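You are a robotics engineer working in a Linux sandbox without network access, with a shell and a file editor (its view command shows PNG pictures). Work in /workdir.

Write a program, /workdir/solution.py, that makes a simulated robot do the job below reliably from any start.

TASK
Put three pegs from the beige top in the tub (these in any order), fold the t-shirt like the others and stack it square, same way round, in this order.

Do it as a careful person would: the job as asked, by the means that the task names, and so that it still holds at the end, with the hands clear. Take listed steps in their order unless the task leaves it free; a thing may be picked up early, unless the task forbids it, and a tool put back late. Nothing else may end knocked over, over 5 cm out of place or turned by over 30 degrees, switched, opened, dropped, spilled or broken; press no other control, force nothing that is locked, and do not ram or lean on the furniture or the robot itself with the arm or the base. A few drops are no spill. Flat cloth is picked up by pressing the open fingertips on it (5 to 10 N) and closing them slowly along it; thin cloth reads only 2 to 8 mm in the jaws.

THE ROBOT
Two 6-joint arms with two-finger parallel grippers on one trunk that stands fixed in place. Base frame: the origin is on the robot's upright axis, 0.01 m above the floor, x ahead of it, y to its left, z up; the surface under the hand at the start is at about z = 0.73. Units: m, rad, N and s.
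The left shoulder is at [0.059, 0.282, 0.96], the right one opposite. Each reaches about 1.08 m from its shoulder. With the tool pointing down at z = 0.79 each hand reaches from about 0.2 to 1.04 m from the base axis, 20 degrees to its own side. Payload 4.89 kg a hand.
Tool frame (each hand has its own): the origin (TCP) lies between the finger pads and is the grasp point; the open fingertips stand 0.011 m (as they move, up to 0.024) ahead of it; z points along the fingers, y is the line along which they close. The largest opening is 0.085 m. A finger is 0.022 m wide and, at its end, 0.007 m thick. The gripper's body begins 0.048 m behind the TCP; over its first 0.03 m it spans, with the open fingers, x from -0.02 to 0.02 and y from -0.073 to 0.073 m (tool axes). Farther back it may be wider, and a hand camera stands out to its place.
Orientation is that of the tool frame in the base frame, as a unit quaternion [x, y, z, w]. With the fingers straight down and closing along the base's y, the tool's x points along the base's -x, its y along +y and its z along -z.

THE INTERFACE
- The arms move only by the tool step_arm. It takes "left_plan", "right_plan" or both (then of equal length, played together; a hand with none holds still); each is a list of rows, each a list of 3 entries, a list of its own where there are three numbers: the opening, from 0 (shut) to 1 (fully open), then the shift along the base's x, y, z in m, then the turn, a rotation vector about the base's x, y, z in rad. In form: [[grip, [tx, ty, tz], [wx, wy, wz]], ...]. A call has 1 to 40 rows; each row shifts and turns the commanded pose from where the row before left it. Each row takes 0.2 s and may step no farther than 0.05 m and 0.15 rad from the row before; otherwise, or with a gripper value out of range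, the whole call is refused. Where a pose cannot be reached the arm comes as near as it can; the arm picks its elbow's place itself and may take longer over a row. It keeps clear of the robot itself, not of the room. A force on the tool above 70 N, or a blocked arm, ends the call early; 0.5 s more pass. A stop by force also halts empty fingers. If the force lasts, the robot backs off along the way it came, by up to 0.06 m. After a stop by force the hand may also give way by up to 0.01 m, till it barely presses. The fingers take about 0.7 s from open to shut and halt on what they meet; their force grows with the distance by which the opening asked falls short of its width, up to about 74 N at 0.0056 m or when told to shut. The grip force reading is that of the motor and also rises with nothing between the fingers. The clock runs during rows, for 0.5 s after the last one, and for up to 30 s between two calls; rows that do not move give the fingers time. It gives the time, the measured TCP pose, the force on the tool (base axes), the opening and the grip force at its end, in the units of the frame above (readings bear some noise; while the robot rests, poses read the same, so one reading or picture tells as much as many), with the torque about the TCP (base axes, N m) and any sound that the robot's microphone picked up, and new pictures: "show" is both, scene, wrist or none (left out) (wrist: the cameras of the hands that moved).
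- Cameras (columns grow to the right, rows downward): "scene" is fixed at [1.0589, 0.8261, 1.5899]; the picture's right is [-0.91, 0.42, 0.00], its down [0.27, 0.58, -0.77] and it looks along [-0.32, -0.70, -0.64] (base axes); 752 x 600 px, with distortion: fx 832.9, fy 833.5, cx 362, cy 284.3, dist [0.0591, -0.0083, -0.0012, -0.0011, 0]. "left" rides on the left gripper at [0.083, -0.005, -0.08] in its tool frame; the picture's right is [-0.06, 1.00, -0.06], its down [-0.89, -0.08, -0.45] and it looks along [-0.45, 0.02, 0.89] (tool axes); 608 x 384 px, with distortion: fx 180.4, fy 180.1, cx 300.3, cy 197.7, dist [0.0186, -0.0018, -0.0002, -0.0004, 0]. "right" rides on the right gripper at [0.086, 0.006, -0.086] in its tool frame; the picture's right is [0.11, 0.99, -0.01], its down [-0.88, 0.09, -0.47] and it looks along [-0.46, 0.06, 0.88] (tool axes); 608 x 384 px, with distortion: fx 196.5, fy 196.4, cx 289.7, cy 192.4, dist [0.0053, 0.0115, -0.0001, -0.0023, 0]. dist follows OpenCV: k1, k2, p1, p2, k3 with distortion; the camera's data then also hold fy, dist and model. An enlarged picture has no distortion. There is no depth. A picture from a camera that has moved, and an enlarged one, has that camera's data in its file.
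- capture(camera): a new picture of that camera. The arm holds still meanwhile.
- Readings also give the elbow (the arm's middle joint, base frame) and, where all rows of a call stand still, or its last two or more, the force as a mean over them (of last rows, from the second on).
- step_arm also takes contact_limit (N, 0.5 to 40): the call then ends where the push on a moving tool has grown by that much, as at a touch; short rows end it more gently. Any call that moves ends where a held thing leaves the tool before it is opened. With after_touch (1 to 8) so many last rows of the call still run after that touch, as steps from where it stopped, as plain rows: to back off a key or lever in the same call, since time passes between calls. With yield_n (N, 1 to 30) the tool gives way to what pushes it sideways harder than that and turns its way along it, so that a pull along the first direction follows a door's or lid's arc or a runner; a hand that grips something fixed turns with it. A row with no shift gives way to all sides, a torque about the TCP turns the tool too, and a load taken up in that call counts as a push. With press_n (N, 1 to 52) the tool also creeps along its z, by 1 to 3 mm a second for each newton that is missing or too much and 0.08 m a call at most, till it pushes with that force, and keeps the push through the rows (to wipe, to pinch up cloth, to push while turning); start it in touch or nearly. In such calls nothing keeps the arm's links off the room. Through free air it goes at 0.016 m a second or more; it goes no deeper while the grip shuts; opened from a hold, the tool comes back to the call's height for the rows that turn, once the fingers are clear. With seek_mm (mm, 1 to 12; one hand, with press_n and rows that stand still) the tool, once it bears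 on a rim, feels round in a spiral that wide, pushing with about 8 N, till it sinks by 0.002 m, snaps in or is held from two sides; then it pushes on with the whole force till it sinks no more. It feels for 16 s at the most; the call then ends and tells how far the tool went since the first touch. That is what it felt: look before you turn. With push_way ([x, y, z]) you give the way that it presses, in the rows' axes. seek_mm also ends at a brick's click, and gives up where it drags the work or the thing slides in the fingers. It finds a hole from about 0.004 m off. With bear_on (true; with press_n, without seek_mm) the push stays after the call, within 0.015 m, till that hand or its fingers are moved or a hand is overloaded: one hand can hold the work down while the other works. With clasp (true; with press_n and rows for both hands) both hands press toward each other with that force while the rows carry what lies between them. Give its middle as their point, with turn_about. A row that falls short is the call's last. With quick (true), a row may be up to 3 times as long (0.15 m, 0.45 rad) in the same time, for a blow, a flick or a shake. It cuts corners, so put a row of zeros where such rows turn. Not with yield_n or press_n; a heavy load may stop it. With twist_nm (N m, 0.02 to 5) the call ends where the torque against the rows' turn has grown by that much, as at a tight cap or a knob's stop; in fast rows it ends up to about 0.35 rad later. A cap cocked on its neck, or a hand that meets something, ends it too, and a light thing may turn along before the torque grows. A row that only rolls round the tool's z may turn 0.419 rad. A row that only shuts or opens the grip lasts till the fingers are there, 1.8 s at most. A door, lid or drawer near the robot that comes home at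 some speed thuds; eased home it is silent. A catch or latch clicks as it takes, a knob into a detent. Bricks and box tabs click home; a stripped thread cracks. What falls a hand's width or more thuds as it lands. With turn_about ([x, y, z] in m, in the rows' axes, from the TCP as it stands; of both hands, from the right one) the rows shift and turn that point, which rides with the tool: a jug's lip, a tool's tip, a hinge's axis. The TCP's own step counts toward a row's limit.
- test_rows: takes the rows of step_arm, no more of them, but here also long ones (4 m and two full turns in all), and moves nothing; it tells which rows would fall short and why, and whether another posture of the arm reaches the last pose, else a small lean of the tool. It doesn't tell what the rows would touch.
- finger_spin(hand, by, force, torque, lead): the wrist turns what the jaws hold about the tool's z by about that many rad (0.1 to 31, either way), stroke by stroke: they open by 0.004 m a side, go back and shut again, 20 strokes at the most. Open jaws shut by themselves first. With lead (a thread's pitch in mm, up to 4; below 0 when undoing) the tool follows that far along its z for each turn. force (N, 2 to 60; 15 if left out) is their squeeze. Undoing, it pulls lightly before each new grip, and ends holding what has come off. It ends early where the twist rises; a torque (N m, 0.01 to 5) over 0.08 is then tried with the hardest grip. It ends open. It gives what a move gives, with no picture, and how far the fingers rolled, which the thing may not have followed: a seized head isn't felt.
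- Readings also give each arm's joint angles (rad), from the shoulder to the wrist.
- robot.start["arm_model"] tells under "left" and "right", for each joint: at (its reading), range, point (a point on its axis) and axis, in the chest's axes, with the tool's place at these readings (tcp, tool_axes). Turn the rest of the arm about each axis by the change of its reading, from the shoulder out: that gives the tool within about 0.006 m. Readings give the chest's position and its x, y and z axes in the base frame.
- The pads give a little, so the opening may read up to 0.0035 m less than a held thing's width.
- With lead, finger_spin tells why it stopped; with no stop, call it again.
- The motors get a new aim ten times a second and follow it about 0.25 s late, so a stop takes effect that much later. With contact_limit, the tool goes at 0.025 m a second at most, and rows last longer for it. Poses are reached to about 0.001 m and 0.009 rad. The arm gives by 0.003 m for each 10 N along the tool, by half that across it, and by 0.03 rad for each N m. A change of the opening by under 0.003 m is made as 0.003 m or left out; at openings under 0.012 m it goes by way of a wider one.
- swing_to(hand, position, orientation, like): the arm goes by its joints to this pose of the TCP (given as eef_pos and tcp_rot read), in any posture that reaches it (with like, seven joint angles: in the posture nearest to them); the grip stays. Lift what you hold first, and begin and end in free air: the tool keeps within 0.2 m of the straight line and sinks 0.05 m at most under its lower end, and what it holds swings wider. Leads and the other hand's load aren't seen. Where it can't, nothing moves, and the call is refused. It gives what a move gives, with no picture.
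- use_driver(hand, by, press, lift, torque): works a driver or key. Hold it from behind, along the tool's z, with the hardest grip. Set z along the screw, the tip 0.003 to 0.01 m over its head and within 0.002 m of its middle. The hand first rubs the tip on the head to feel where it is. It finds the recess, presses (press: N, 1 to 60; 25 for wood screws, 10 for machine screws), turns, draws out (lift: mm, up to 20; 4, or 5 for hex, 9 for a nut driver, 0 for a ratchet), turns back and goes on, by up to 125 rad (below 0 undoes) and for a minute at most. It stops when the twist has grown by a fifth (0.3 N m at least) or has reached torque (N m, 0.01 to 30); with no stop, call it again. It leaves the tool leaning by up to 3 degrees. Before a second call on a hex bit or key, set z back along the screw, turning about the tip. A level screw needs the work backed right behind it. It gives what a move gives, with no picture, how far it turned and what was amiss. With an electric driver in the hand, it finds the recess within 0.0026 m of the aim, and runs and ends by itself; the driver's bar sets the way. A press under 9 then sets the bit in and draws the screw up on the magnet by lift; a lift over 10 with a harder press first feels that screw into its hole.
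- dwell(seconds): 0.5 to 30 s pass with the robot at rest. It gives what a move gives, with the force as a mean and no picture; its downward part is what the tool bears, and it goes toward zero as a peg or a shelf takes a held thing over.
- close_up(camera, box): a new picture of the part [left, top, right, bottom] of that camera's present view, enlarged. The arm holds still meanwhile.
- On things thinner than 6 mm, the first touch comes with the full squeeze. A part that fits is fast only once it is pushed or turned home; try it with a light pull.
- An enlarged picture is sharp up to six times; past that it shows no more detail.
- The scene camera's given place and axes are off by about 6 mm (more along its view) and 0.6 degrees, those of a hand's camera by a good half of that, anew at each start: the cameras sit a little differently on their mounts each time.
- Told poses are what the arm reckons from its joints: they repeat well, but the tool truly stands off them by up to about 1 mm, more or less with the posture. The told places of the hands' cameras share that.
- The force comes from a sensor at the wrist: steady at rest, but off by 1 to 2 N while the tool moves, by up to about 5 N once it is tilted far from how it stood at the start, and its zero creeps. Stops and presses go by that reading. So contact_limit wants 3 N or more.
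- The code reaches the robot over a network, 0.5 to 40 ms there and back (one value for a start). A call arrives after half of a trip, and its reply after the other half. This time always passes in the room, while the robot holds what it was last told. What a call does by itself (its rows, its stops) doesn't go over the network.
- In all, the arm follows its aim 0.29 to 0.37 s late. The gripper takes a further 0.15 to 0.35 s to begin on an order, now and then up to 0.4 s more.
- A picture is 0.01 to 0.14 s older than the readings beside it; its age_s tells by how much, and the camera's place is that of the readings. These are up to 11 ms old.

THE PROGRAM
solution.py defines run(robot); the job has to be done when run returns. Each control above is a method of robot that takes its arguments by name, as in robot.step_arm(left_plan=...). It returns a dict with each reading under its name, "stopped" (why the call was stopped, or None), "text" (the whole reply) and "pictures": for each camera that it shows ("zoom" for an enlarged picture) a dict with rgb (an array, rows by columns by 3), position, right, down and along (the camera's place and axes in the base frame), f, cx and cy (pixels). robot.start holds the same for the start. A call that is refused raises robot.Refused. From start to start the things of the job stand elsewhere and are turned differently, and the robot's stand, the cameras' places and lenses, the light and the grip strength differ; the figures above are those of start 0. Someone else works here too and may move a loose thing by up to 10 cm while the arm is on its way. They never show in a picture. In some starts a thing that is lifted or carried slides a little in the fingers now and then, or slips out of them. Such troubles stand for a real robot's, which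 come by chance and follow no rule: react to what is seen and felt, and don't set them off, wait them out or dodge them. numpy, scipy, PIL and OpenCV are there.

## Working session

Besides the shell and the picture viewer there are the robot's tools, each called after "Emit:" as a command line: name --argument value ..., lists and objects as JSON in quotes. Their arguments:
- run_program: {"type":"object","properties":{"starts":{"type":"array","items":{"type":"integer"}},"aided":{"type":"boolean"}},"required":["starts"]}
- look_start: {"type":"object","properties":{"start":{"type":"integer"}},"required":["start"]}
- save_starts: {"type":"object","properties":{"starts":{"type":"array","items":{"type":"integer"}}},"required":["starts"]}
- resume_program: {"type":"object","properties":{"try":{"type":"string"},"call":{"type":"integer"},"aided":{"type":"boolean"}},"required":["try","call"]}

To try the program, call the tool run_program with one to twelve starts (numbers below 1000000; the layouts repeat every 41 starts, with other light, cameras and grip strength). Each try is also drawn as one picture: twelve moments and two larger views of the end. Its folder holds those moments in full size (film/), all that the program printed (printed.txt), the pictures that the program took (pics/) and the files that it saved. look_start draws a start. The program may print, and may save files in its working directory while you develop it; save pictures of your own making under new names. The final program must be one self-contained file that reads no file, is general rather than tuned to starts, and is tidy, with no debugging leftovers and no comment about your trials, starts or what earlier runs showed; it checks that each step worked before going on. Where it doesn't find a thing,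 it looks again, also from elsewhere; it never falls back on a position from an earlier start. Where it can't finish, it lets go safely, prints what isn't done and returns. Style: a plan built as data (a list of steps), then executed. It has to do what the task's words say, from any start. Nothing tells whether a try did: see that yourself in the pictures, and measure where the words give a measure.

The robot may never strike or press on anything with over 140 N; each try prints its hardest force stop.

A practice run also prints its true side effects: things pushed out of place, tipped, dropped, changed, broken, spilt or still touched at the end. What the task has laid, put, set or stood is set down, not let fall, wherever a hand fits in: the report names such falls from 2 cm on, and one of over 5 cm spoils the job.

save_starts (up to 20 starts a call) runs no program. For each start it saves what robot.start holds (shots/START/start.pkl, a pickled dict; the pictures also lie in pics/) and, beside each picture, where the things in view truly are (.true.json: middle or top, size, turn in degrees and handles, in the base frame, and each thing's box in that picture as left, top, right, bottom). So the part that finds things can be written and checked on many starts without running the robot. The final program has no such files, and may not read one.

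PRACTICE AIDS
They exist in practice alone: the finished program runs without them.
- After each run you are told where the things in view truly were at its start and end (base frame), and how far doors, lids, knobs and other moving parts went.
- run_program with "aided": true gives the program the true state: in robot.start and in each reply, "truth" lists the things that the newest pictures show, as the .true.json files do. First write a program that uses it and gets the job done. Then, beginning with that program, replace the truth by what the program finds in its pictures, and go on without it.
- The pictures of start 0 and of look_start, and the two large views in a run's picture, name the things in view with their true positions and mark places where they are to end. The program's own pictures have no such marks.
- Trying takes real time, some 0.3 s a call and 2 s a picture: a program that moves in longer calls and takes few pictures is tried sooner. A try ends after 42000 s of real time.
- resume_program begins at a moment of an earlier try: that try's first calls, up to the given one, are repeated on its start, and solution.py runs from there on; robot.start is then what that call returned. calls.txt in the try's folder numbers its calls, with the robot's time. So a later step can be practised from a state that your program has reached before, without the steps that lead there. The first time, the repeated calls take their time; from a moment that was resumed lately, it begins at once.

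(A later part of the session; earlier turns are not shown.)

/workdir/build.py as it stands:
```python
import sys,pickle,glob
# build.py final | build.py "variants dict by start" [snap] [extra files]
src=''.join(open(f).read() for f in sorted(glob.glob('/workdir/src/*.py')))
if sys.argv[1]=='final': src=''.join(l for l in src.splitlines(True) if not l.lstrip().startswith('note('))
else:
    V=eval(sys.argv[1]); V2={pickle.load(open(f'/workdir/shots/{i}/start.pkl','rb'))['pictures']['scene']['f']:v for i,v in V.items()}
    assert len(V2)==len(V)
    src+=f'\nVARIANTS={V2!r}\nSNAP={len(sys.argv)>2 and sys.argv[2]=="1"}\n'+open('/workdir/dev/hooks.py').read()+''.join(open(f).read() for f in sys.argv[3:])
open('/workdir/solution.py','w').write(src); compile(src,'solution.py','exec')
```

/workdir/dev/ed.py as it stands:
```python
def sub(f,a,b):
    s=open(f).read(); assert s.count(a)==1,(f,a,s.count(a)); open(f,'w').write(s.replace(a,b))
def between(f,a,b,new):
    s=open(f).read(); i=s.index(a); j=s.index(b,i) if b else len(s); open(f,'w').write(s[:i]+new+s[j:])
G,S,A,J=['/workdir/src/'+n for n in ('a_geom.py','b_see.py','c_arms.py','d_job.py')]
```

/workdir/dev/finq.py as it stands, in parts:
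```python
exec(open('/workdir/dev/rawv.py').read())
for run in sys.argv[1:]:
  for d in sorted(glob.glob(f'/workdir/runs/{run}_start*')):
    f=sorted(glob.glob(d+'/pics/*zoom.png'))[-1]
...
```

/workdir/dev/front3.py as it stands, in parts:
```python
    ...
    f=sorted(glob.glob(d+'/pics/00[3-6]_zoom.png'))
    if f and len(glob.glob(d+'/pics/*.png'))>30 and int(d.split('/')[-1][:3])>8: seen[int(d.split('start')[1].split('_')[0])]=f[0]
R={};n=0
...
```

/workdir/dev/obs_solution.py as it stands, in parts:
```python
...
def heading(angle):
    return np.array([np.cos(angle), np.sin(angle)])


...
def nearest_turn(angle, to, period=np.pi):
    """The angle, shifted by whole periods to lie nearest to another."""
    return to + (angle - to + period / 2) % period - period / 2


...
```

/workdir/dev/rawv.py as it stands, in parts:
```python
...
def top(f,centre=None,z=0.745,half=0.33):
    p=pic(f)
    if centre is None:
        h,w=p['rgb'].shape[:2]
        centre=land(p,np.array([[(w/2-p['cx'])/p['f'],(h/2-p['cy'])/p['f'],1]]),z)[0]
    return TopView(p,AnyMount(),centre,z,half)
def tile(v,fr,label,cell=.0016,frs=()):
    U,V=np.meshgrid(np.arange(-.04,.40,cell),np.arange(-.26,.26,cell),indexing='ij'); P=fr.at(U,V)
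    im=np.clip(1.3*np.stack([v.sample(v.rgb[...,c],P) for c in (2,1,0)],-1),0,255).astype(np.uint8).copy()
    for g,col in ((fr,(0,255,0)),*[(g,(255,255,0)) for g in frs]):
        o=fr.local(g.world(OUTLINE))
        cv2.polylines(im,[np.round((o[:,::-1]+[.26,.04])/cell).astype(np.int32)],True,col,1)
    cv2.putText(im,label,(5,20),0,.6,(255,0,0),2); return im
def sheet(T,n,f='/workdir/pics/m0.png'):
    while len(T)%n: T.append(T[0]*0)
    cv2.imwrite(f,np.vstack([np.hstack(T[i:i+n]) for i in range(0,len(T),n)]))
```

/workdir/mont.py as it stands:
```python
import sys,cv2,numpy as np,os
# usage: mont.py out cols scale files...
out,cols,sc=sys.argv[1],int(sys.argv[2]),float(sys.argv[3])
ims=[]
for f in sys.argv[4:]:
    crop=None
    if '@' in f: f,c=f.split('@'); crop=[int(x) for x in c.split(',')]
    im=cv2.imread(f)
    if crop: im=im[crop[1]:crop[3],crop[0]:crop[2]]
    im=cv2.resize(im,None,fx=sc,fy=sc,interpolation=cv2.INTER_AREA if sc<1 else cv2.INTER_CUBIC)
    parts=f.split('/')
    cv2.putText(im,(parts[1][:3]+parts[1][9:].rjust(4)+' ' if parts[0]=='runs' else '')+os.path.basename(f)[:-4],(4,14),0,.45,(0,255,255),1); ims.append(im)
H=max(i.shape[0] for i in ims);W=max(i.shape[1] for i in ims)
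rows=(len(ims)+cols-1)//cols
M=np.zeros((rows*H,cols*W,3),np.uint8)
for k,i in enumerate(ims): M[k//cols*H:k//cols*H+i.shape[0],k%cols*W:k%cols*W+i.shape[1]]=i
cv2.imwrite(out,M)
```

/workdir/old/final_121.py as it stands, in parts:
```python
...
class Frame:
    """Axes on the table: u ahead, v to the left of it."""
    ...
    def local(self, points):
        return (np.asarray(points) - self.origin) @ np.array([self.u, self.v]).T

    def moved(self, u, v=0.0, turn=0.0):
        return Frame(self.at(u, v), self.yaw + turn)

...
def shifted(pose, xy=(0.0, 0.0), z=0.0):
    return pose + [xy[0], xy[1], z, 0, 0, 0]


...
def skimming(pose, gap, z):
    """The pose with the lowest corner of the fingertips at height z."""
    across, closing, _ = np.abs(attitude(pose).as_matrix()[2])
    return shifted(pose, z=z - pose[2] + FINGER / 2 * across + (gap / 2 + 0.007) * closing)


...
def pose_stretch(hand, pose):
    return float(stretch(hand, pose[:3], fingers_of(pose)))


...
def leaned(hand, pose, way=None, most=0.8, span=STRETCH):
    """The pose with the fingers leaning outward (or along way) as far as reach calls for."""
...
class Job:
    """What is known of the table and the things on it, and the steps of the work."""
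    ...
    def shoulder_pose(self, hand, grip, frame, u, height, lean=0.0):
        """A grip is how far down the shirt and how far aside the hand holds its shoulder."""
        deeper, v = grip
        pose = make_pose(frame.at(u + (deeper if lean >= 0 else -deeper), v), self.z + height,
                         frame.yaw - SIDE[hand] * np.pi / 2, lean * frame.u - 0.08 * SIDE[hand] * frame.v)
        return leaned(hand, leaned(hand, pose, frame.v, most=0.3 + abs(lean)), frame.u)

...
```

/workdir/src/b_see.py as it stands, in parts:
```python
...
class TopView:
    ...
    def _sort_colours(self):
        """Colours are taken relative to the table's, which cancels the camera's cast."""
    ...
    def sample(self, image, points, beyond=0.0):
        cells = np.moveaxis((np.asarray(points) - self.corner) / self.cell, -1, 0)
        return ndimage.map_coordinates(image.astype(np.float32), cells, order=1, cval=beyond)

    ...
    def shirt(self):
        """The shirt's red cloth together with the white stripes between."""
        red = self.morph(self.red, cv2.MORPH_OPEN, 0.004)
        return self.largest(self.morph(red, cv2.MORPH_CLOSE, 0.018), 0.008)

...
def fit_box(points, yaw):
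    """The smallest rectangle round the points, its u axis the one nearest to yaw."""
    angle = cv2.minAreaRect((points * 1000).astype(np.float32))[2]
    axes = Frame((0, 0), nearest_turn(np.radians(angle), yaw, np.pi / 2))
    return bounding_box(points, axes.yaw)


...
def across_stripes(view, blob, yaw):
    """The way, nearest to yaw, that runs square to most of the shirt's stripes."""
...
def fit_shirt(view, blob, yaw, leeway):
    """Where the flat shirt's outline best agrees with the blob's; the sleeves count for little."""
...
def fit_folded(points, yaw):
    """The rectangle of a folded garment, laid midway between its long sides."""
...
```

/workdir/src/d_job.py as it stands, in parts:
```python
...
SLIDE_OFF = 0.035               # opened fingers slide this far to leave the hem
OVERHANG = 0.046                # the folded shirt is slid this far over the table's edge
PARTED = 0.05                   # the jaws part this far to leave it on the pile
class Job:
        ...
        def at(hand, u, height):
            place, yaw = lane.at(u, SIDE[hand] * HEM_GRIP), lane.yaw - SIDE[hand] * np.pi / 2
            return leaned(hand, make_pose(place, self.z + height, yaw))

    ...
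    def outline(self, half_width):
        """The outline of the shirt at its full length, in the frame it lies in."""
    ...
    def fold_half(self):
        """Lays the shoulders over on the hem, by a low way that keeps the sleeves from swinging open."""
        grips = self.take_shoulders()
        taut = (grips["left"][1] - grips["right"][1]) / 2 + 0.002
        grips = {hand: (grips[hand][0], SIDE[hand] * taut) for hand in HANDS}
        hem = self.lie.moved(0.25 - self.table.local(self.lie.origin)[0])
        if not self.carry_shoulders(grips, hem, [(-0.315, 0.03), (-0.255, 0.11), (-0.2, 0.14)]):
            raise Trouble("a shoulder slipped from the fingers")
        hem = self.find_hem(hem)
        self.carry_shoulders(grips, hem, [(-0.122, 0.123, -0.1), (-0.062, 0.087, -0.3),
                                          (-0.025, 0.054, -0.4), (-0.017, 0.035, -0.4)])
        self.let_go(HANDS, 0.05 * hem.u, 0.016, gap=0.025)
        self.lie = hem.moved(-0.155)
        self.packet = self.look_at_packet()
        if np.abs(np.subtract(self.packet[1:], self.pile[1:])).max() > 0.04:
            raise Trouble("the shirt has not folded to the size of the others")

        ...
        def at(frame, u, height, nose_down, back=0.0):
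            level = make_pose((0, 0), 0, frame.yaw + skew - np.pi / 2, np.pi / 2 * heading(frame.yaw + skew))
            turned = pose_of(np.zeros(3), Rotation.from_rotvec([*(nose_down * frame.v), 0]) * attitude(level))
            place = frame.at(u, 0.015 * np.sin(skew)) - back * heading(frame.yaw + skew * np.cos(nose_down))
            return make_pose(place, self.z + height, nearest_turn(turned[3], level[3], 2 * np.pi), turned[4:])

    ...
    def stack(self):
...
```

View /workdir/pics/m0.png

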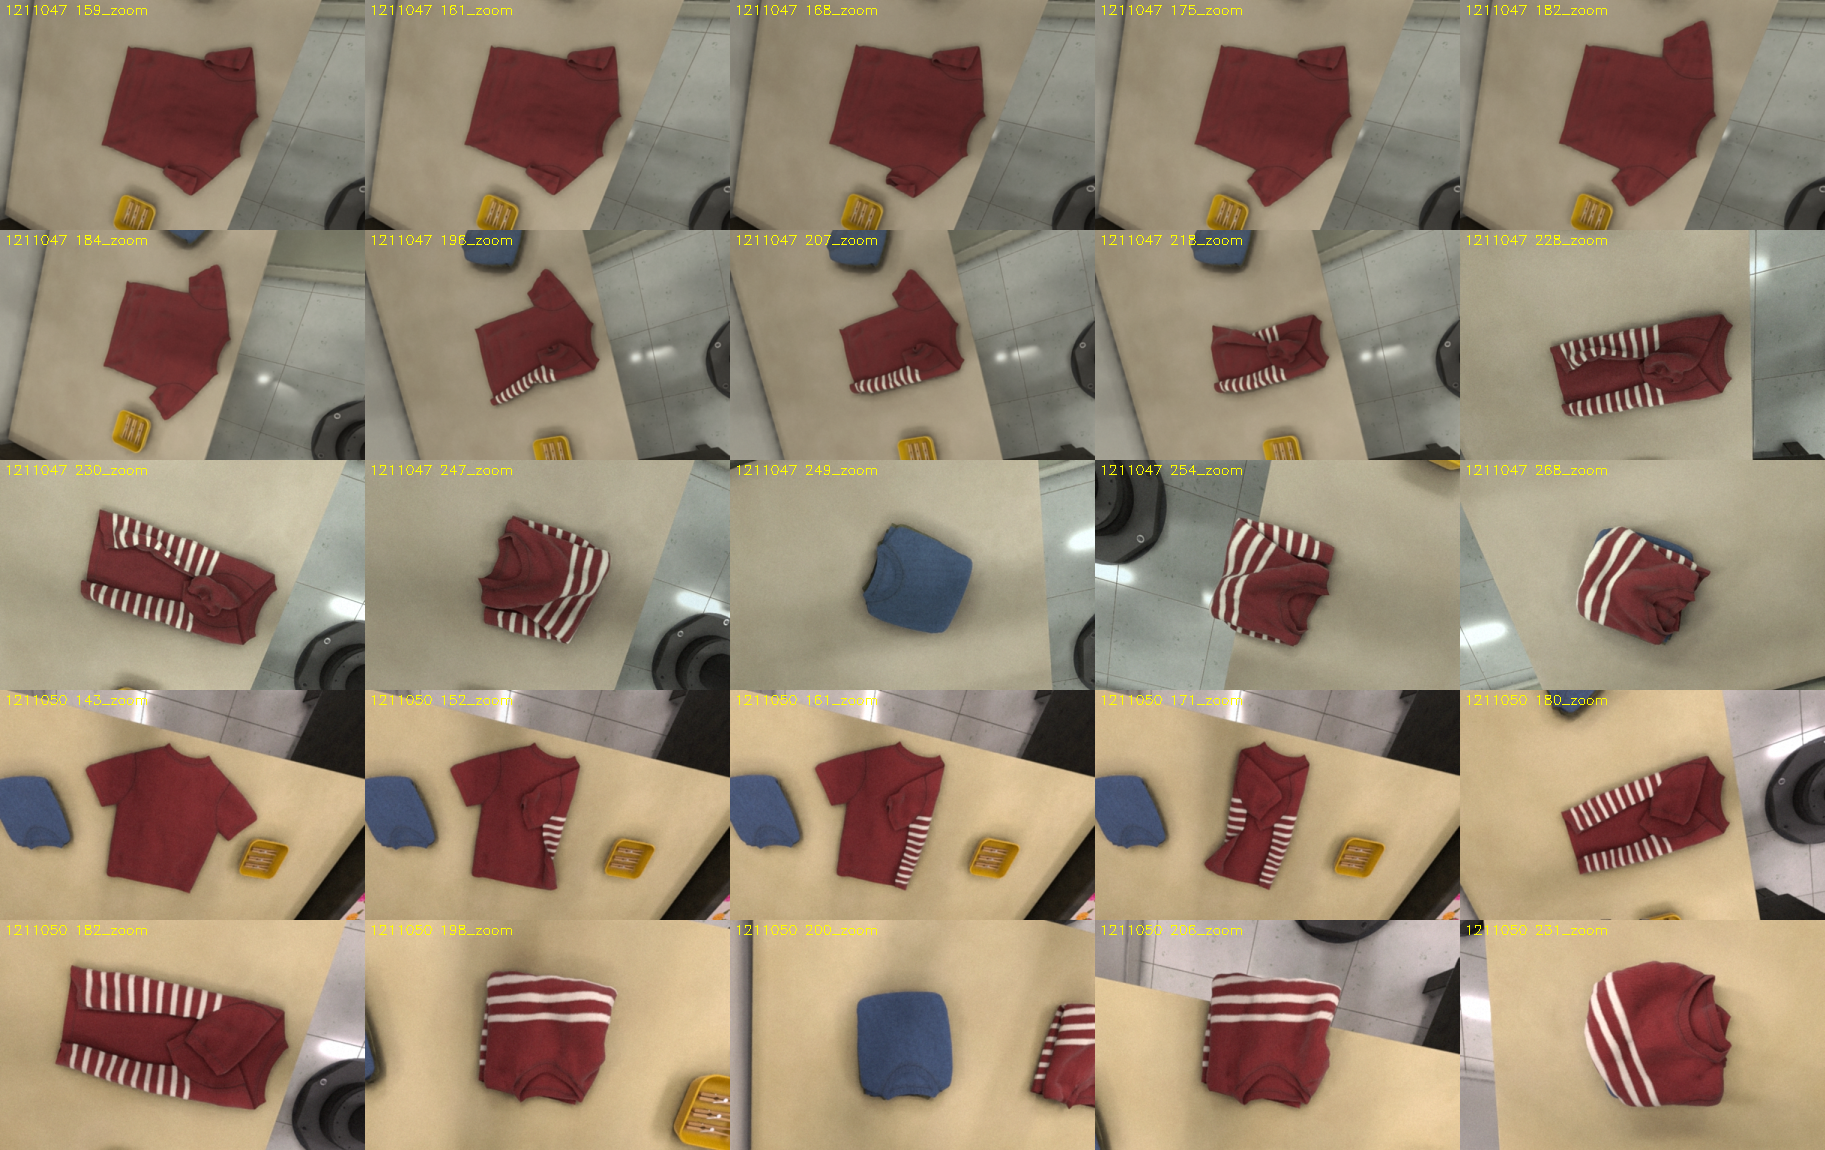

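```bash
cd /workdir && cat > dev/trio.py <<'EOF'
# trio.py COLS RUN... : strip, packet and final stack, from the raw pictures, sorted by the lane's y
exec(open('/workdir/dev/rawv.py').read())
def shot(f,z,hu,hv,cell,yaw0,label=''):
    v=top(f,z=z,half=0.3); v.on_table=v.seen; v._sort_colours(); b=v.shirt()
    pts=v.outline(b); box=fit_folded(pts,fit_box(pts,yaw0(v,b)).frame.yaw)
    U,V=np.meshgrid(np.arange(hu,-hu,-cell),np.arange(hv,-hv,-cell),indexing='ij'); P=box.frame.at(U,V)
    sm=cv2.GaussianBlur(v.rgb,(0,0),cell*400); g=150/np.median(v.rgb[...,0][b])
    im=np.clip(g*np.stack([v.sample(sm[...,c],P) for c in (2,1,0)],-1),0,255).astype(np.uint8).copy()
    cv2.putText(im,label,(2,12),0,.42,(255,0,0),1); return im,box
def collar_way(v,b):
    y=across_stripes(v,b,0); w=b&~v.red
    return y if (v.xy[b].mean(0)-v.xy[w].mean(0))@heading(y)>0 else y+np.pi
R=[]
for run in sys.argv[2:]:
  for d in sorted(glob.glob(f'/workdir/runs/{run}' if '_' in run else f'/workdir/runs/{run}_start*')):
    fs=sorted(glob.glob(d+'/pics/*.png')); fs=[f for f in fs if 'scene' not in f]
    try:
        i=max(i for i,f in enumerate(fs) if f.endswith('_left.png') and fs[i+1].endswith('_right.png'))
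        if i<30: continue
        a,box=shot(fs[i-1],0.753,.2,.11,.4/170,lambda v,b:0)
        b,_=shot(fs[i+2],0.765,.11,.1,.22/170,lambda v,b:0,d.split('start')[1]+f' {box.frame.origin[1]:.2f}')
        c,bx=shot(fs[-1],0.797,.11,.1,.22/170,collar_way); cv2.putText(c,f'{np.degrees(nearest_turn(bx.frame.yaw,0,2*np.pi)):.0f}',(2,12),0,.42,(255,0,0),1)
        R.append((box.frame.origin[1],np.hstack([a[:170],b[:170],c[:170],a[:170,:5]*0])))
    except Exception as e: print(d,e)
R.sort(key=lambda r:r[0]); sheet([r[1] for r in R],int(sys.argv[1]))
EOF
rm -f pics/m0.png; python3 dev/trio.py 5 114 116 119 121
```

```text
(no output)
```

View /workdir/pics/m0.png

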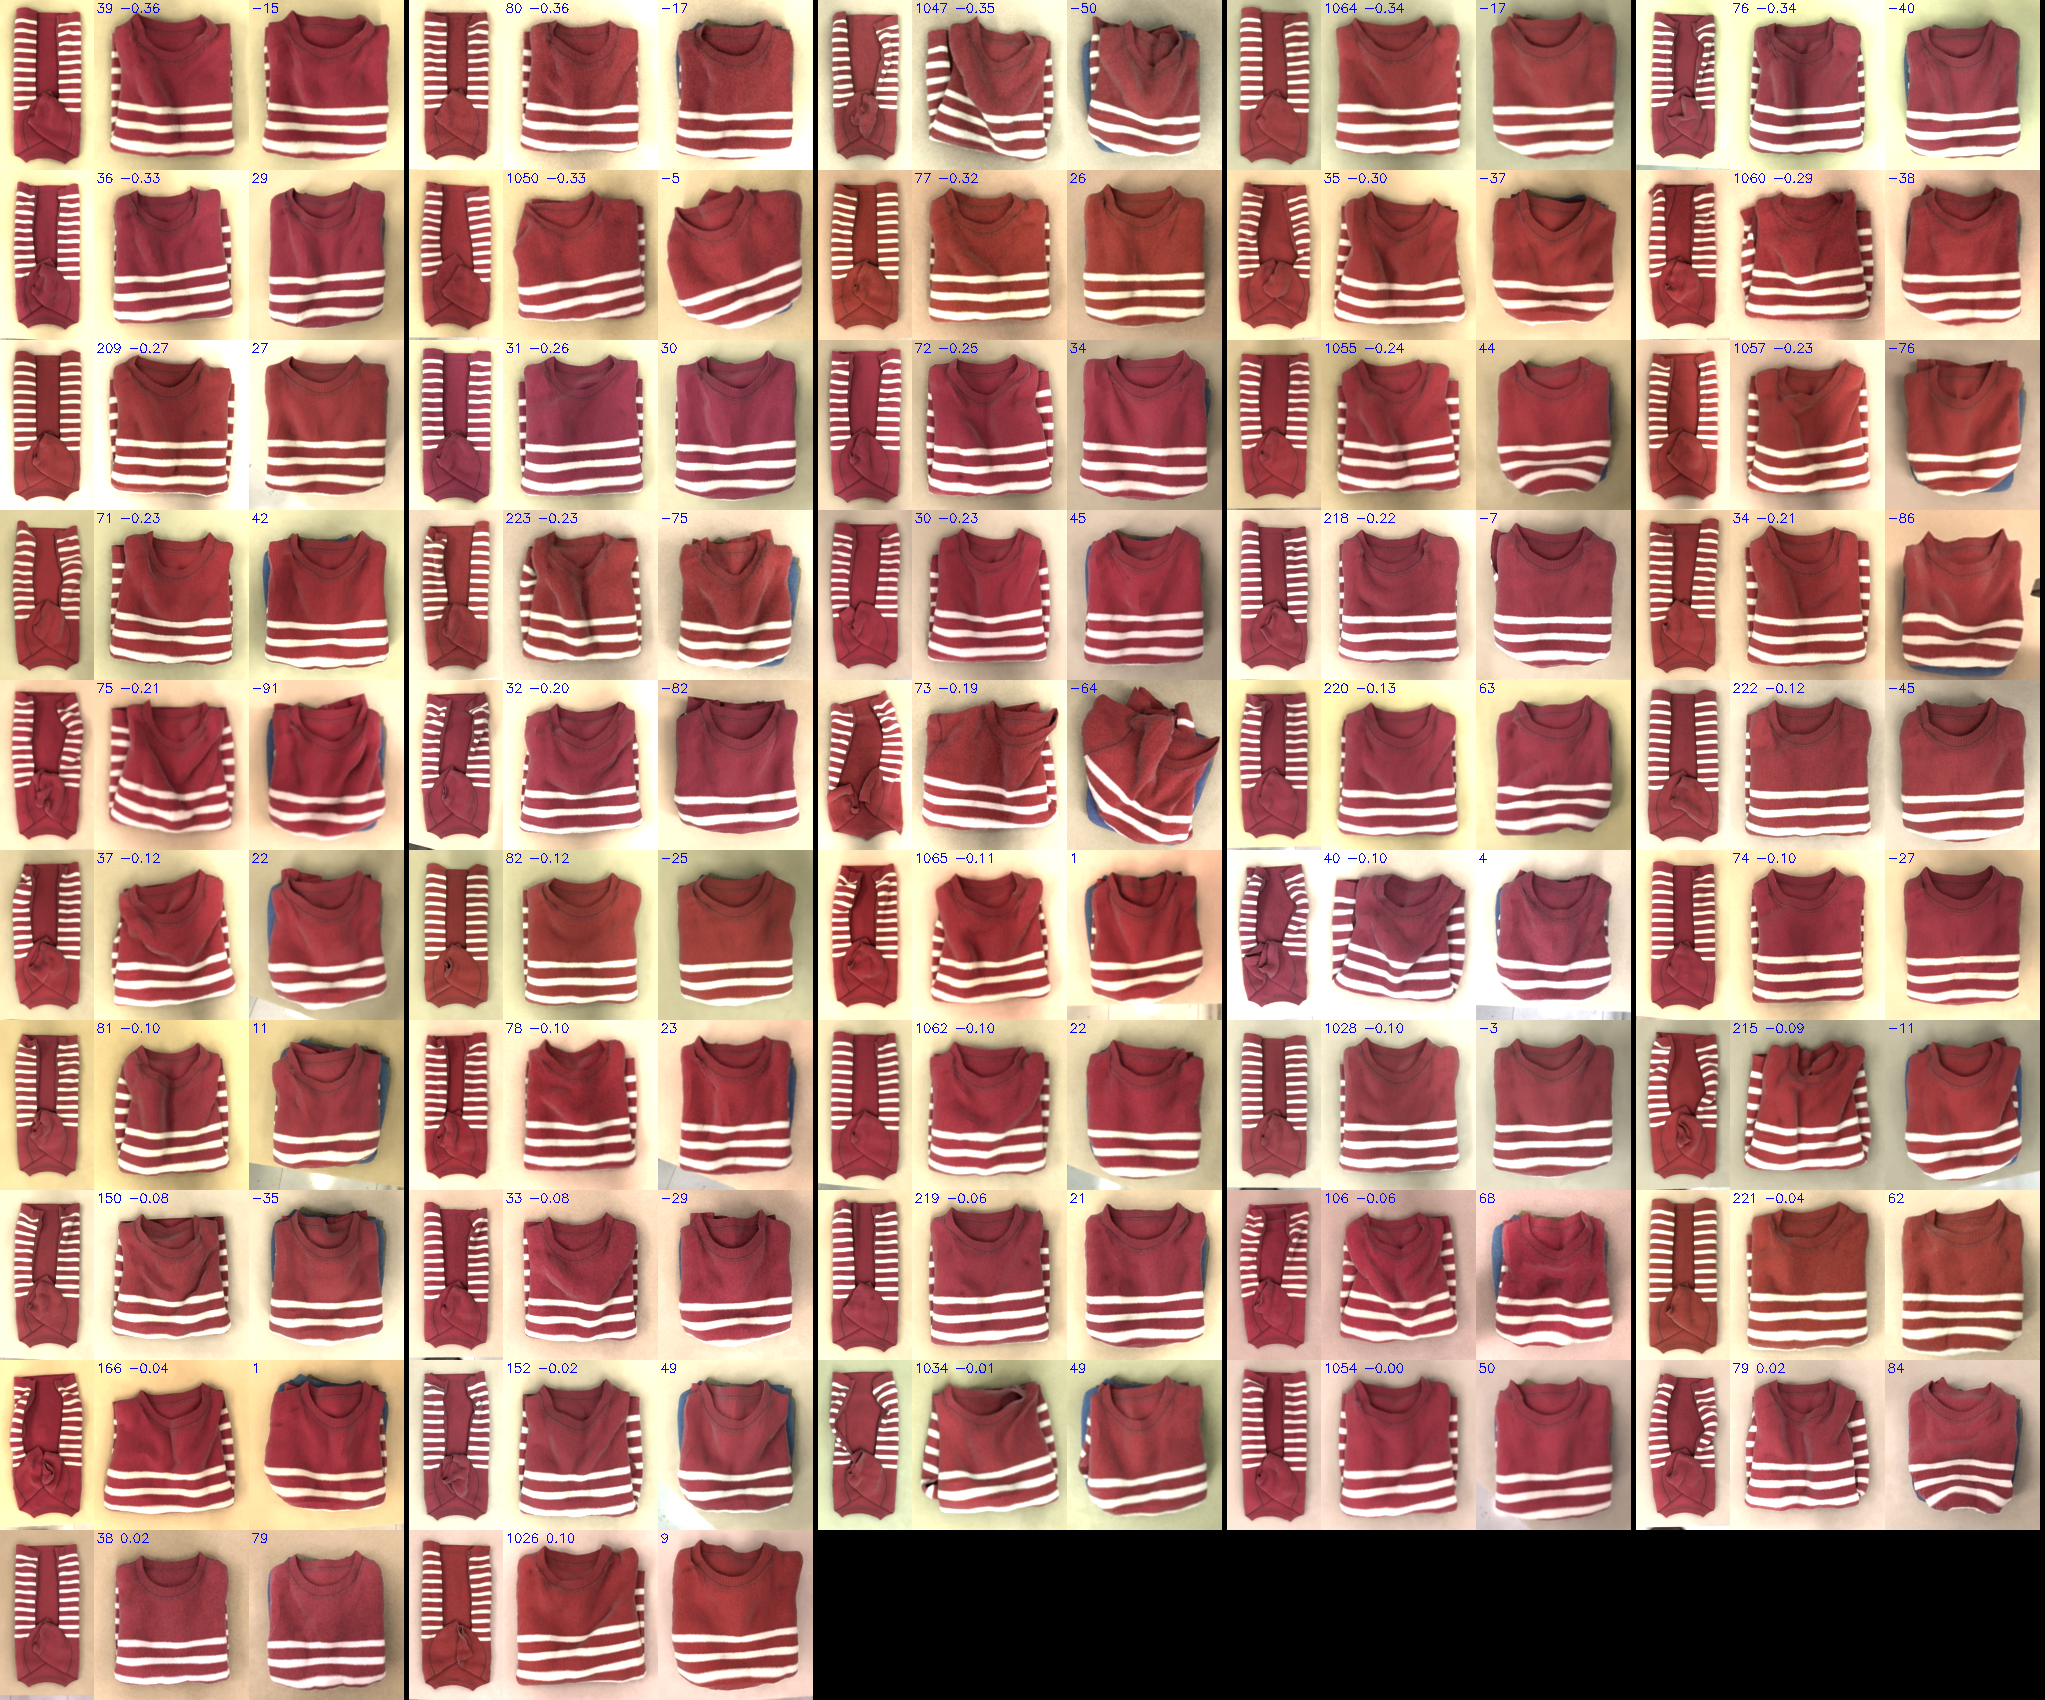

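```bash
cd /workdir && cat rs.py; for k in 1047 1050; do ls runs/121_start$k/pics/*.png | tail -7 | tr '\n' ' '; echo; tail -48 runs/121_start$k/calls.txt | head -32 | tr '\n' ';'; echo; done; rm -f pics/m0.png; python3 mont.py pics/m0.png 3 1.0 $(ls runs/121_start1047/pics/*.png | tail -6 | head -3) $(ls runs/121_start1050/pics/*.png | tail -6 | head -3)
```

```text
import sys,glob,pickle,re,os,numpy as np
# rs.py RUN step "variants" snap [last step]: solution that goes on from the first call of a step in the tries of RUN
run,step,V=sys.argv[1],sys.argv[2],eval(sys.argv[3]); snap=len(sys.argv)>4 and sys.argv[4]=='1'; stop=sys.argv[5] if len(sys.argv)>5 else None
ST={}
for d in sorted(glob.glob(f'runs/{run}_*')):
    st=int(d.split('start')[1]); log=open(d+'/log.txt').read()
    m=re.search(r'^\[(\d+)\] '+step+r'[/ ]',log,re.M)
    if not m: continue
    n=int(m[1])-1
    if os.environ.get('AT'):
        AT=eval(os.environ['AT'])
        if st not in AT: continue
        n=int(re.findall(r'^\[(\d+)\] '+AT[st][0]+' ',log,re.M)[AT[st][1]])
    x=pickle.load(open(sorted(glob.glob(d+f'/v*_{step}.pkl'))[0],'rb')); x.pop('truth')
    clock=float(open(d+'/calls.txt').read().split('\n%d '%n)[1].split()[0])
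    x['fv']=float(re.search(r'fence \[ *\S+ +([-\d.]+)',log)[1]); x['K']=V.get(st,V.get('all',{}))
    p=re.search(r'packet \(\(([\d.]+)\), \(([\d.]+)',log); x['packet']=p and (float(p[1]),float(p[2]))
    ST[clock]=x; print(os.path.basename(d),n,end='; ')
os.system(f'python3 build.py "{{}}" {int(snap)}')
open('solution.py','a').write(f'''
from numpy import array
ST={ST!r}
def _restore(j):
    x=ST[min(ST,key=lambda c:abs(c-j.arms.reading['clock']))]
    j.z=x['z0']; j.table=Frame(*x['table']); j.tub=Box(Frame(*x['tub']),.1,.1); j.pile=Box(Frame(*x['pile']),.169,.152)
    if 'back' in x: j.lie=Frame(*x['back']); j.shirt_at=j.lie.at(.18,0)
    else: j.shirt_at=j.table.at(.2,0)
    if x['packet'] and 'back' in x: j.packet=Box(j.lie.moved(x['packet'][0]/2),*x['packet'])
    j.arms.fence=j.table.moved(.25,x['fv'],np.pi/2)
    for h in HANDS: j.arms.mounts[h].error=x['err'][h]
_n=[s.__name__ for _,s in PLAN]
PLAN=[('restore',_restore)]+PLAN[_n.index({step!r}):{f"_n.index({stop!r})+1" if stop else ""}]
'''+''.join(open(f).read() for f in os.environ.get('X','').split()))
runs/121_start1047/pics/230_zoom.png runs/121_start1047/pics/238_left.png runs/121_start1047/pics/239_right.png runs/121_start1047/pics/247_zoom.png runs/121_start1047/pics/249_zoom.png runs/121_start1047/pics/254_zoom.png runs/121_start1047/pics/268_zoom.png 
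180 399.0 s close_up;181 403.1 s step_arm;182 406.4 s step_arm;183 407.2 s step_arm;184 411.0 s step_arm;185 413.7 s step_arm;186 414.7 s step_arm;187 416.3 s step_arm;188 420.1 s step_arm;189 420.1 s close_up;190 421.9 s step_arm;191 421.9 s close_up;192 424.3 s step_arm;193 428.7 s step_arm;194 429.8 s step_arm;195 434.0 s step_arm;196 435.4 s step_arm;197 438.9 s step_arm;198 438.9 s capture;199 438.9 s capture;200 441.6 s step_arm;201 443.1 s step_arm;202 444.3 s step_arm;203 445.6 s step_arm;204 450.4 s step_arm;205 452.8 s step_arm;206 452.8 s close_up;207 456.2 s step_arm;208 456.2 s close_up;209 459.5 s step_arm;210 462.1 s step_arm;211 465.9 s step_arm;
runs/121_start1050/pics/182_zoom.png runs/121_start1050/pics/190_left.png runs/121_start1050/pics/191_right.png runs/121_start1050/pics/198_zoom.png runs/121_start1050/pics/200_zoom.png runs/121_start1050/pics/206_zoom.png runs/121_start1050/pics/231_zoom.png 
148 266.8 s step_arm;149 266.8 s close_up;150 268.9 s step_arm;151 273.2 s step_arm;152 274.3 s step_arm;153 278.6 s step_arm;154 279.6 s step_arm;155 282.9 s step_arm;156 282.9 s capture;157 282.9 s capture;158 285.9 s step_arm;159 287.1 s step_arm;160 289.2 s step_arm;161 293.9 s step_arm;162 297.2 s step_arm;163 297.2 s close_up;164 299.8 s step_arm;165 299.8 s close_up;166 302.7 s step_arm;167 305.6 s step_arm;168 309.5 s step_arm;169 311.4 s step_arm;170 311.4 s close_up;171 311.4 s test_rows;172 311.4 s test_rows;173 311.5 s test_rows;174 311.5 s test_rows;175 311.5 s test_rows;176 311.5 s test_rows;177 311.5 s test_rows;178 311.5 s test_rows;179 311.6 s test_rows;
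```

View /workdir/pics/m0.png

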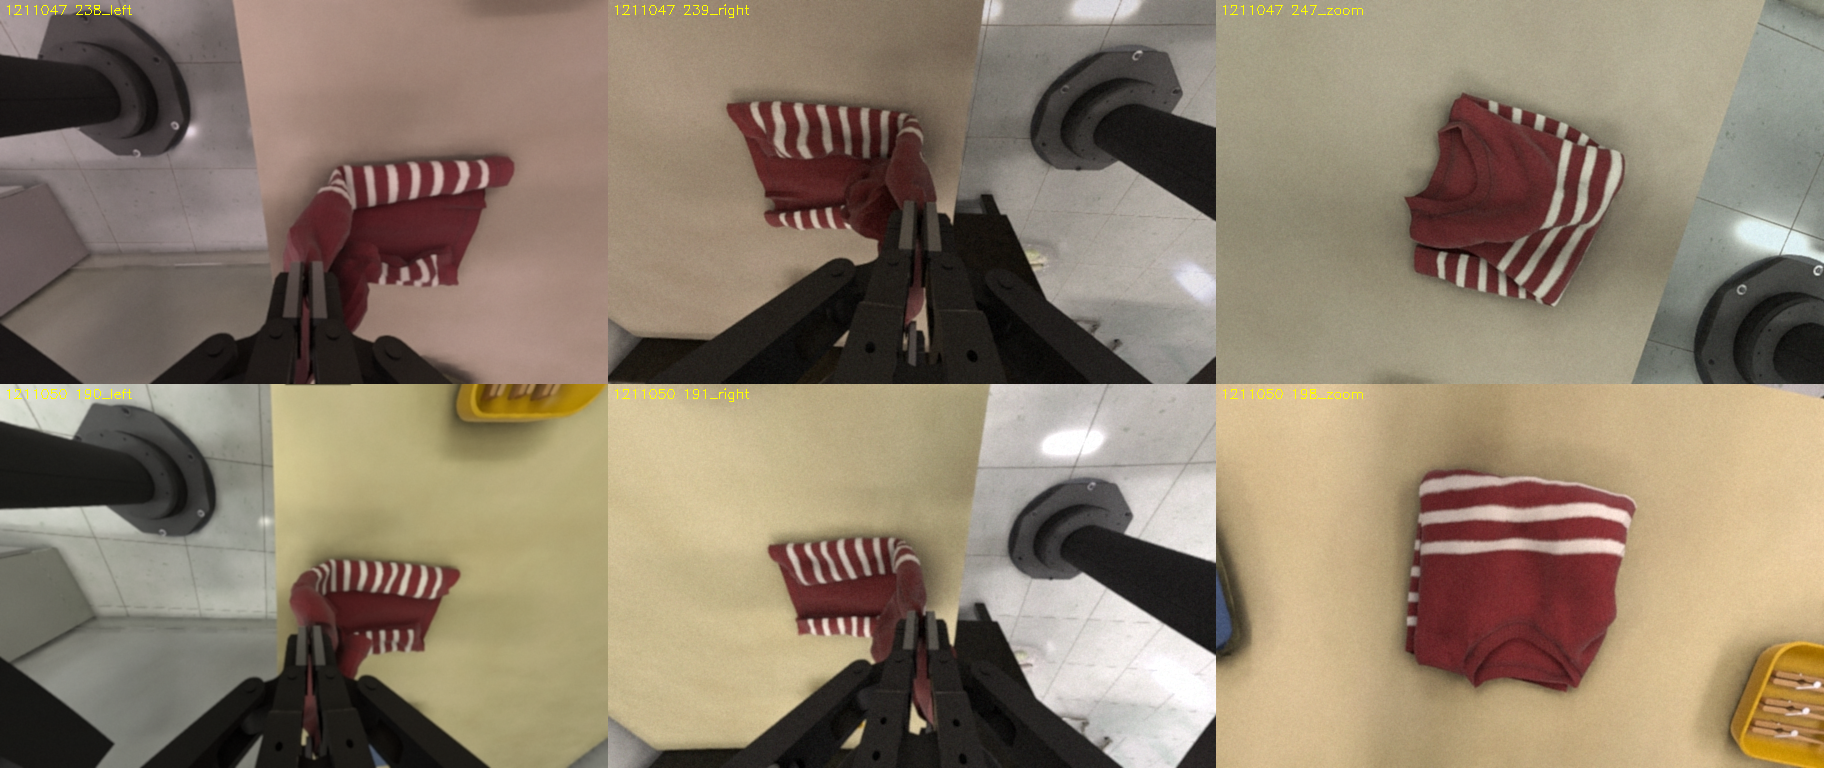

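```bash
cd /workdir && rm -f pics/m0.png; python3 - <<'EOF'
exec(open('/workdir/dev/rawv.py').read())
T=[]
for d,ns in (('runs/121_start1050',(143,152,161,171,180)),('runs/121_start1047',(184,196,207,218,228))):
    fr=None
    for n in ns:
        v=top(f'{d}/pics/{n}_zoom.png',z=0.748); v.on_table=v.seen; v._sort_colours(); b=v.shirt()
        if fr is None: fr=fit_shirt(v,b,-0.15,0.4); print(fr.origin,fr.yaw)
        T.append(tile(v,fr,str(n),.0013))
sheet(T,5)
EOF
sed -n 112,150p runs/121_start1050/calls.txt | tr '\n' ';'
```

```text
[ 0.59400038 -0.278318  ] -0.2789582874369404
[ 0.62502063 -0.29287802] -0.2759213101201675
112 194.0 s step_arm;113 194.0 s close_up;114 195.5 s step_arm;115 195.6 s close_up;116 198.7 s step_arm;117 199.6 s step_arm;118 203.5 s step_arm;119 207.4 s step_arm;120 208.7 s step_arm;121 210.3 s step_arm;122 213.1 s step_arm;123 213.1 s close_up;124 216.5 s step_arm;125 217.4 s step_arm;126 221.2 s step_arm;127 223.9 s step_arm;128 225.4 s step_arm;129 227.1 s step_arm;130 230.0 s step_arm;131 230.1 s close_up;132 233.2 s step_arm;133 234.1 s step_arm;134 238.0 s step_arm;135 241.9 s step_arm;136 243.2 s step_arm;137 244.8 s step_arm;138 247.6 s step_arm;139 247.6 s close_up;140 250.8 s step_arm;141 251.7 s step_arm;142 255.5 s step_arm;143 258.2 s step_arm;144 259.7 s step_arm;145 261.4 s step_arm;146 265.1 s step_arm;147 265.2 s close_up;148 266.8 s step_arm;149 266.8 s close_up;150 268.9 s step_arm;
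```

View /workdir/pics/m0.png

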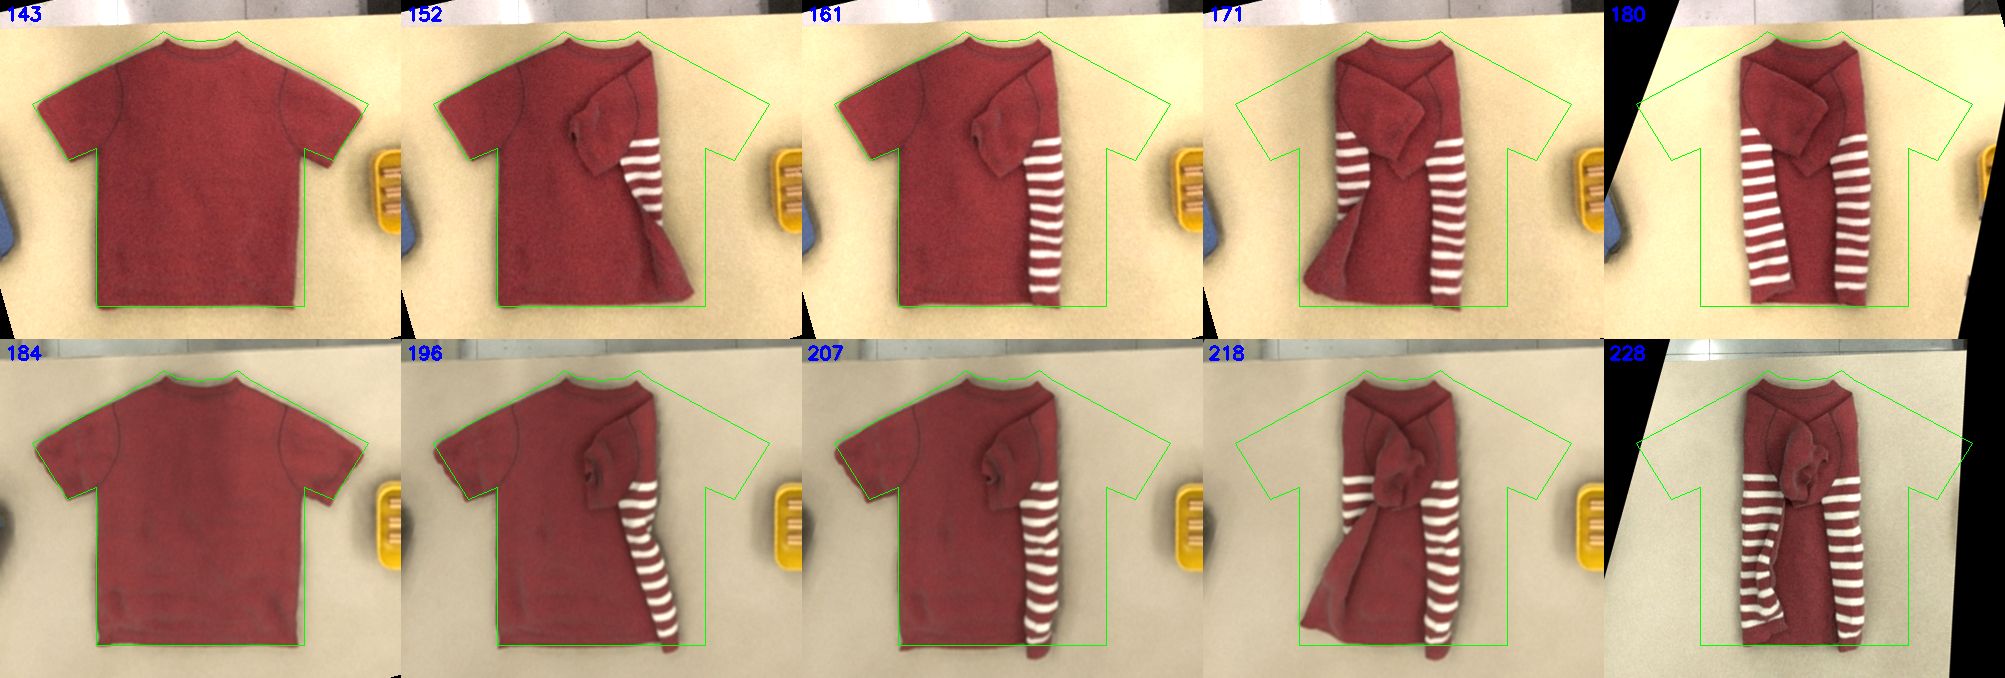

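```bash
cd /workdir && python3 - <<'EOF'
exec(open('/workdir/old/final_121.py').read())
np.set_printoptions(precision=3,suppress=True,linewidth=150)
for name,o,y,z in (('1050',(0.594,-0.278),-0.279,0.737),('1047',(0.625,-0.293),-0.276,0.739),('mid',(0.66,-0.1),0,0.739)):
    j=Job.__new__(Job); j.z=z; j.lie=Frame(o,y); j.table=j.lie.moved(-0.02)
    hem=j.lie.moved(0.23); print(name)
    for st in [(-0.23+0.016,0.006,0.06),(-0.315, 0.03), (-0.255, 0.11), (-0.2, 0.14),(-0.122, 0.123, -0.1), (-0.062, 0.087, -0.3),(-0.025, 0.054, -0.4), (-0.017, 0.035, -0.4)]:
        p=j.shoulder_pose('left',(0.01,0.063),hem,*st); print(st,hem.local(hem.origin+p[4:]),round(pose_stretch('left',p),3))
    off=skimming(leaned('left',shifted(p,0.05*hem.u)),0.025,z+0.016); print('off',hem.local(hem.origin+off[4:]),round(pose_stretch('left',off),3),off[2]-z)
    up=leaned('left',shifted(off,z=0.06),most=1.0); print('up',hem.local(hem.origin+up[4:]),round(pose_stretch('left',up),3))
EOF
grep -H SHORT runs/{105,106,107,114,120}_*/log.txt | cut -c1-140 | head -20
```

```text
1050
(-0.21400000000000002, 0.006, 0.06) [ 0.06 -0.08] 0.731
(-0.315, 0.03) [ 0.   -0.08] 0.661
(-0.255, 0.11) [ 0.   -0.08] 0.723
(-0.2, 0.14) [ 0.   -0.08] 0.776
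(-0.122, 0.123, -0.1) [-0.08 -0.4 ] 0.801
(-0.062, 0.087, -0.3) [ 0.08 -0.52] 0.801
(-0.025, 0.054, -0.4) [ 0.22 -0.58] 0.8
(-0.017, 0.035, -0.4) [ 0.26 -0.58] 0.801
off [ 0.575 -0.585] 0.803 0.03173112997631755
up [ 0.575 -0.585] 0.8
1047
(-0.21400000000000002, 0.006, 0.06) [ 0.06 -0.08] 0.763
(-0.315, 0.03) [-0.   -0.08] 0.692
(-0.255, 0.11) [-0.   -0.08] 0.755
(-0.2, 0.14) [-0.   -0.12] 0.802
(-0.122, 0.123, -0.1) [ 0.06 -0.4 ] 0.8
(-0.062, 0.087, -0.3) [ 0.24 -0.52] 0.801
(-0.025, 0.054, -0.4) [ 0.42 -0.58] 0.8
(-0.017, 0.035, -0.4) [ 0.46 -0.58] 0.803
off [ 0.732 -0.37 ] 0.828 0.03235215628099164
up [ 0.921 -0.439] 0.811
mid
(-0.21400000000000002, 0.006, 0.06) [ 0.06 -0.08] 0.64
(-0.315, 0.03) [ 0.   -0.08] 0.574
(-0.255, 0.11) [ 0.   -0.08] 0.635
(-0.2, 0.14) [ 0.   -0.08] 0.687
(-0.122, 0.123, -0.1) [-0.1  -0.08] 0.755
(-0.062, 0.087, -0.3) [-0.3  -0.46] 0.801
(-0.025, 0.054, -0.4) [-0.22 -0.58] 0.798
(-0.017, 0.035, -0.4) [-0.2  -0.58] 0.8
off [-0.041 -0.665] 0.802 0.023533430321151072
up [-0.024 -0.674] 0.8
runs/105_start103/log.txt:SHORT left [-0.017  0.008 -0.055] [0.531, 1.63, 0.0, 0.08, 2.471, 1.29, -1.286] [0.422, 0.1991, 0.9351] 0.817 
runs/105_start103/log.txt:SHORT right [-0.016  0.005 -0.056] [-0.223, 1.101, 0.0, 0.757, 1.468, 1.442, -1.464] [0.4311, -0.4972, 1.1521] 0.7
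runs/105_start104/log.txt:SHORT left [-0.016  0.005 -0.054] [0.546, 1.62, 0.0, 0.072, 2.45, 1.333, -1.187] [0.419, 0.194, 0.9392] 0.816 
runs/105_start104/log.txt:SHORT right [-0.017  0.004 -0.056] [-0.227, 1.152, 0.0, 0.632, 1.386, 1.485, -1.56] [0.4401, -0.4998, 1.133] 0.776
runs/105_start107/log.txt:SHORT left [-0.002  0.001 -0.056] [0.579, 1.639, 0.0, 0.061, 2.492, 1.407, -1.213] [0.411, 0.1819, 0.931] 0.817 
runs/105_start107/log.txt:SHORT right [-0.001  0.    -0.06 ] [-0.232, 1.105, 0.0, 0.745, 1.457, 1.466, -1.522] [0.431, -0.501, 1.151] 0.761 
runs/105_start166/log.txt:SHORT left [-0.     0.003  0.02 ] [0.421, 1.424, 0.0, 0.401, 2.396, 2.138, 0.419] [0.441, 0.2421, 1.0221] 0.801 
runs/106_start144/log.txt:SHORT left [-0.005  0.002 -0.055] [0.532, 1.656, 0.0, 0.021, 2.454, 1.384, -1.192] [0.421, 0.1991, 0.924] 0.817 
runs/106_start144/log.txt:SHORT right [-0.   -0.   -0.06] [-0.188, 1.267, 0.0, 0.428, 1.311, 1.471, -1.55] [0.46, -0.4891, 1.087] 0.799 
runs/106_start148/log.txt:SHORT left [-0.009  0.004 -0.055] [0.583, 1.649, 0.0, 0.021, 2.433, 1.353, -1.258] [0.4099, 0.181, 0.927] 0.817 
runs/106_start148/log.txt:SHORT right [-0.   -0.   -0.06] [-0.26, 1.059, 0.0, 0.838, 1.506, 1.456, -1.497] [0.4201, -0.5088, 1.168] 0.746 
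runs/114_start219/log.txt:SHORT right [-0.     0.    -0.007] [0.148, 1.475, 0.0, 0.405, 2.519, 0.997, 0.239] [0.477, -0.351, 1.001] 0.8 
```

```bash
cd /workdir && python3 - <<'EOF'
exec(open('dev/ed.py').read())
sub(J,'hem = self.lie.moved(0.25 - self.table.local(self.lie.origin)[0])','hem = self.lie.moved(HEM_IN_REACH - self.table.local(self.lie.origin)[0])')
sub(J,'OVERHANG = 0.046 ','HEM_IN_REACH = 0.205            # for the last fold the hem is drawn this near to the table\'s edge\nOVERHANG = 0.046 ')
EOF
python3 build.py "{}"
```

```text
(no output)
```

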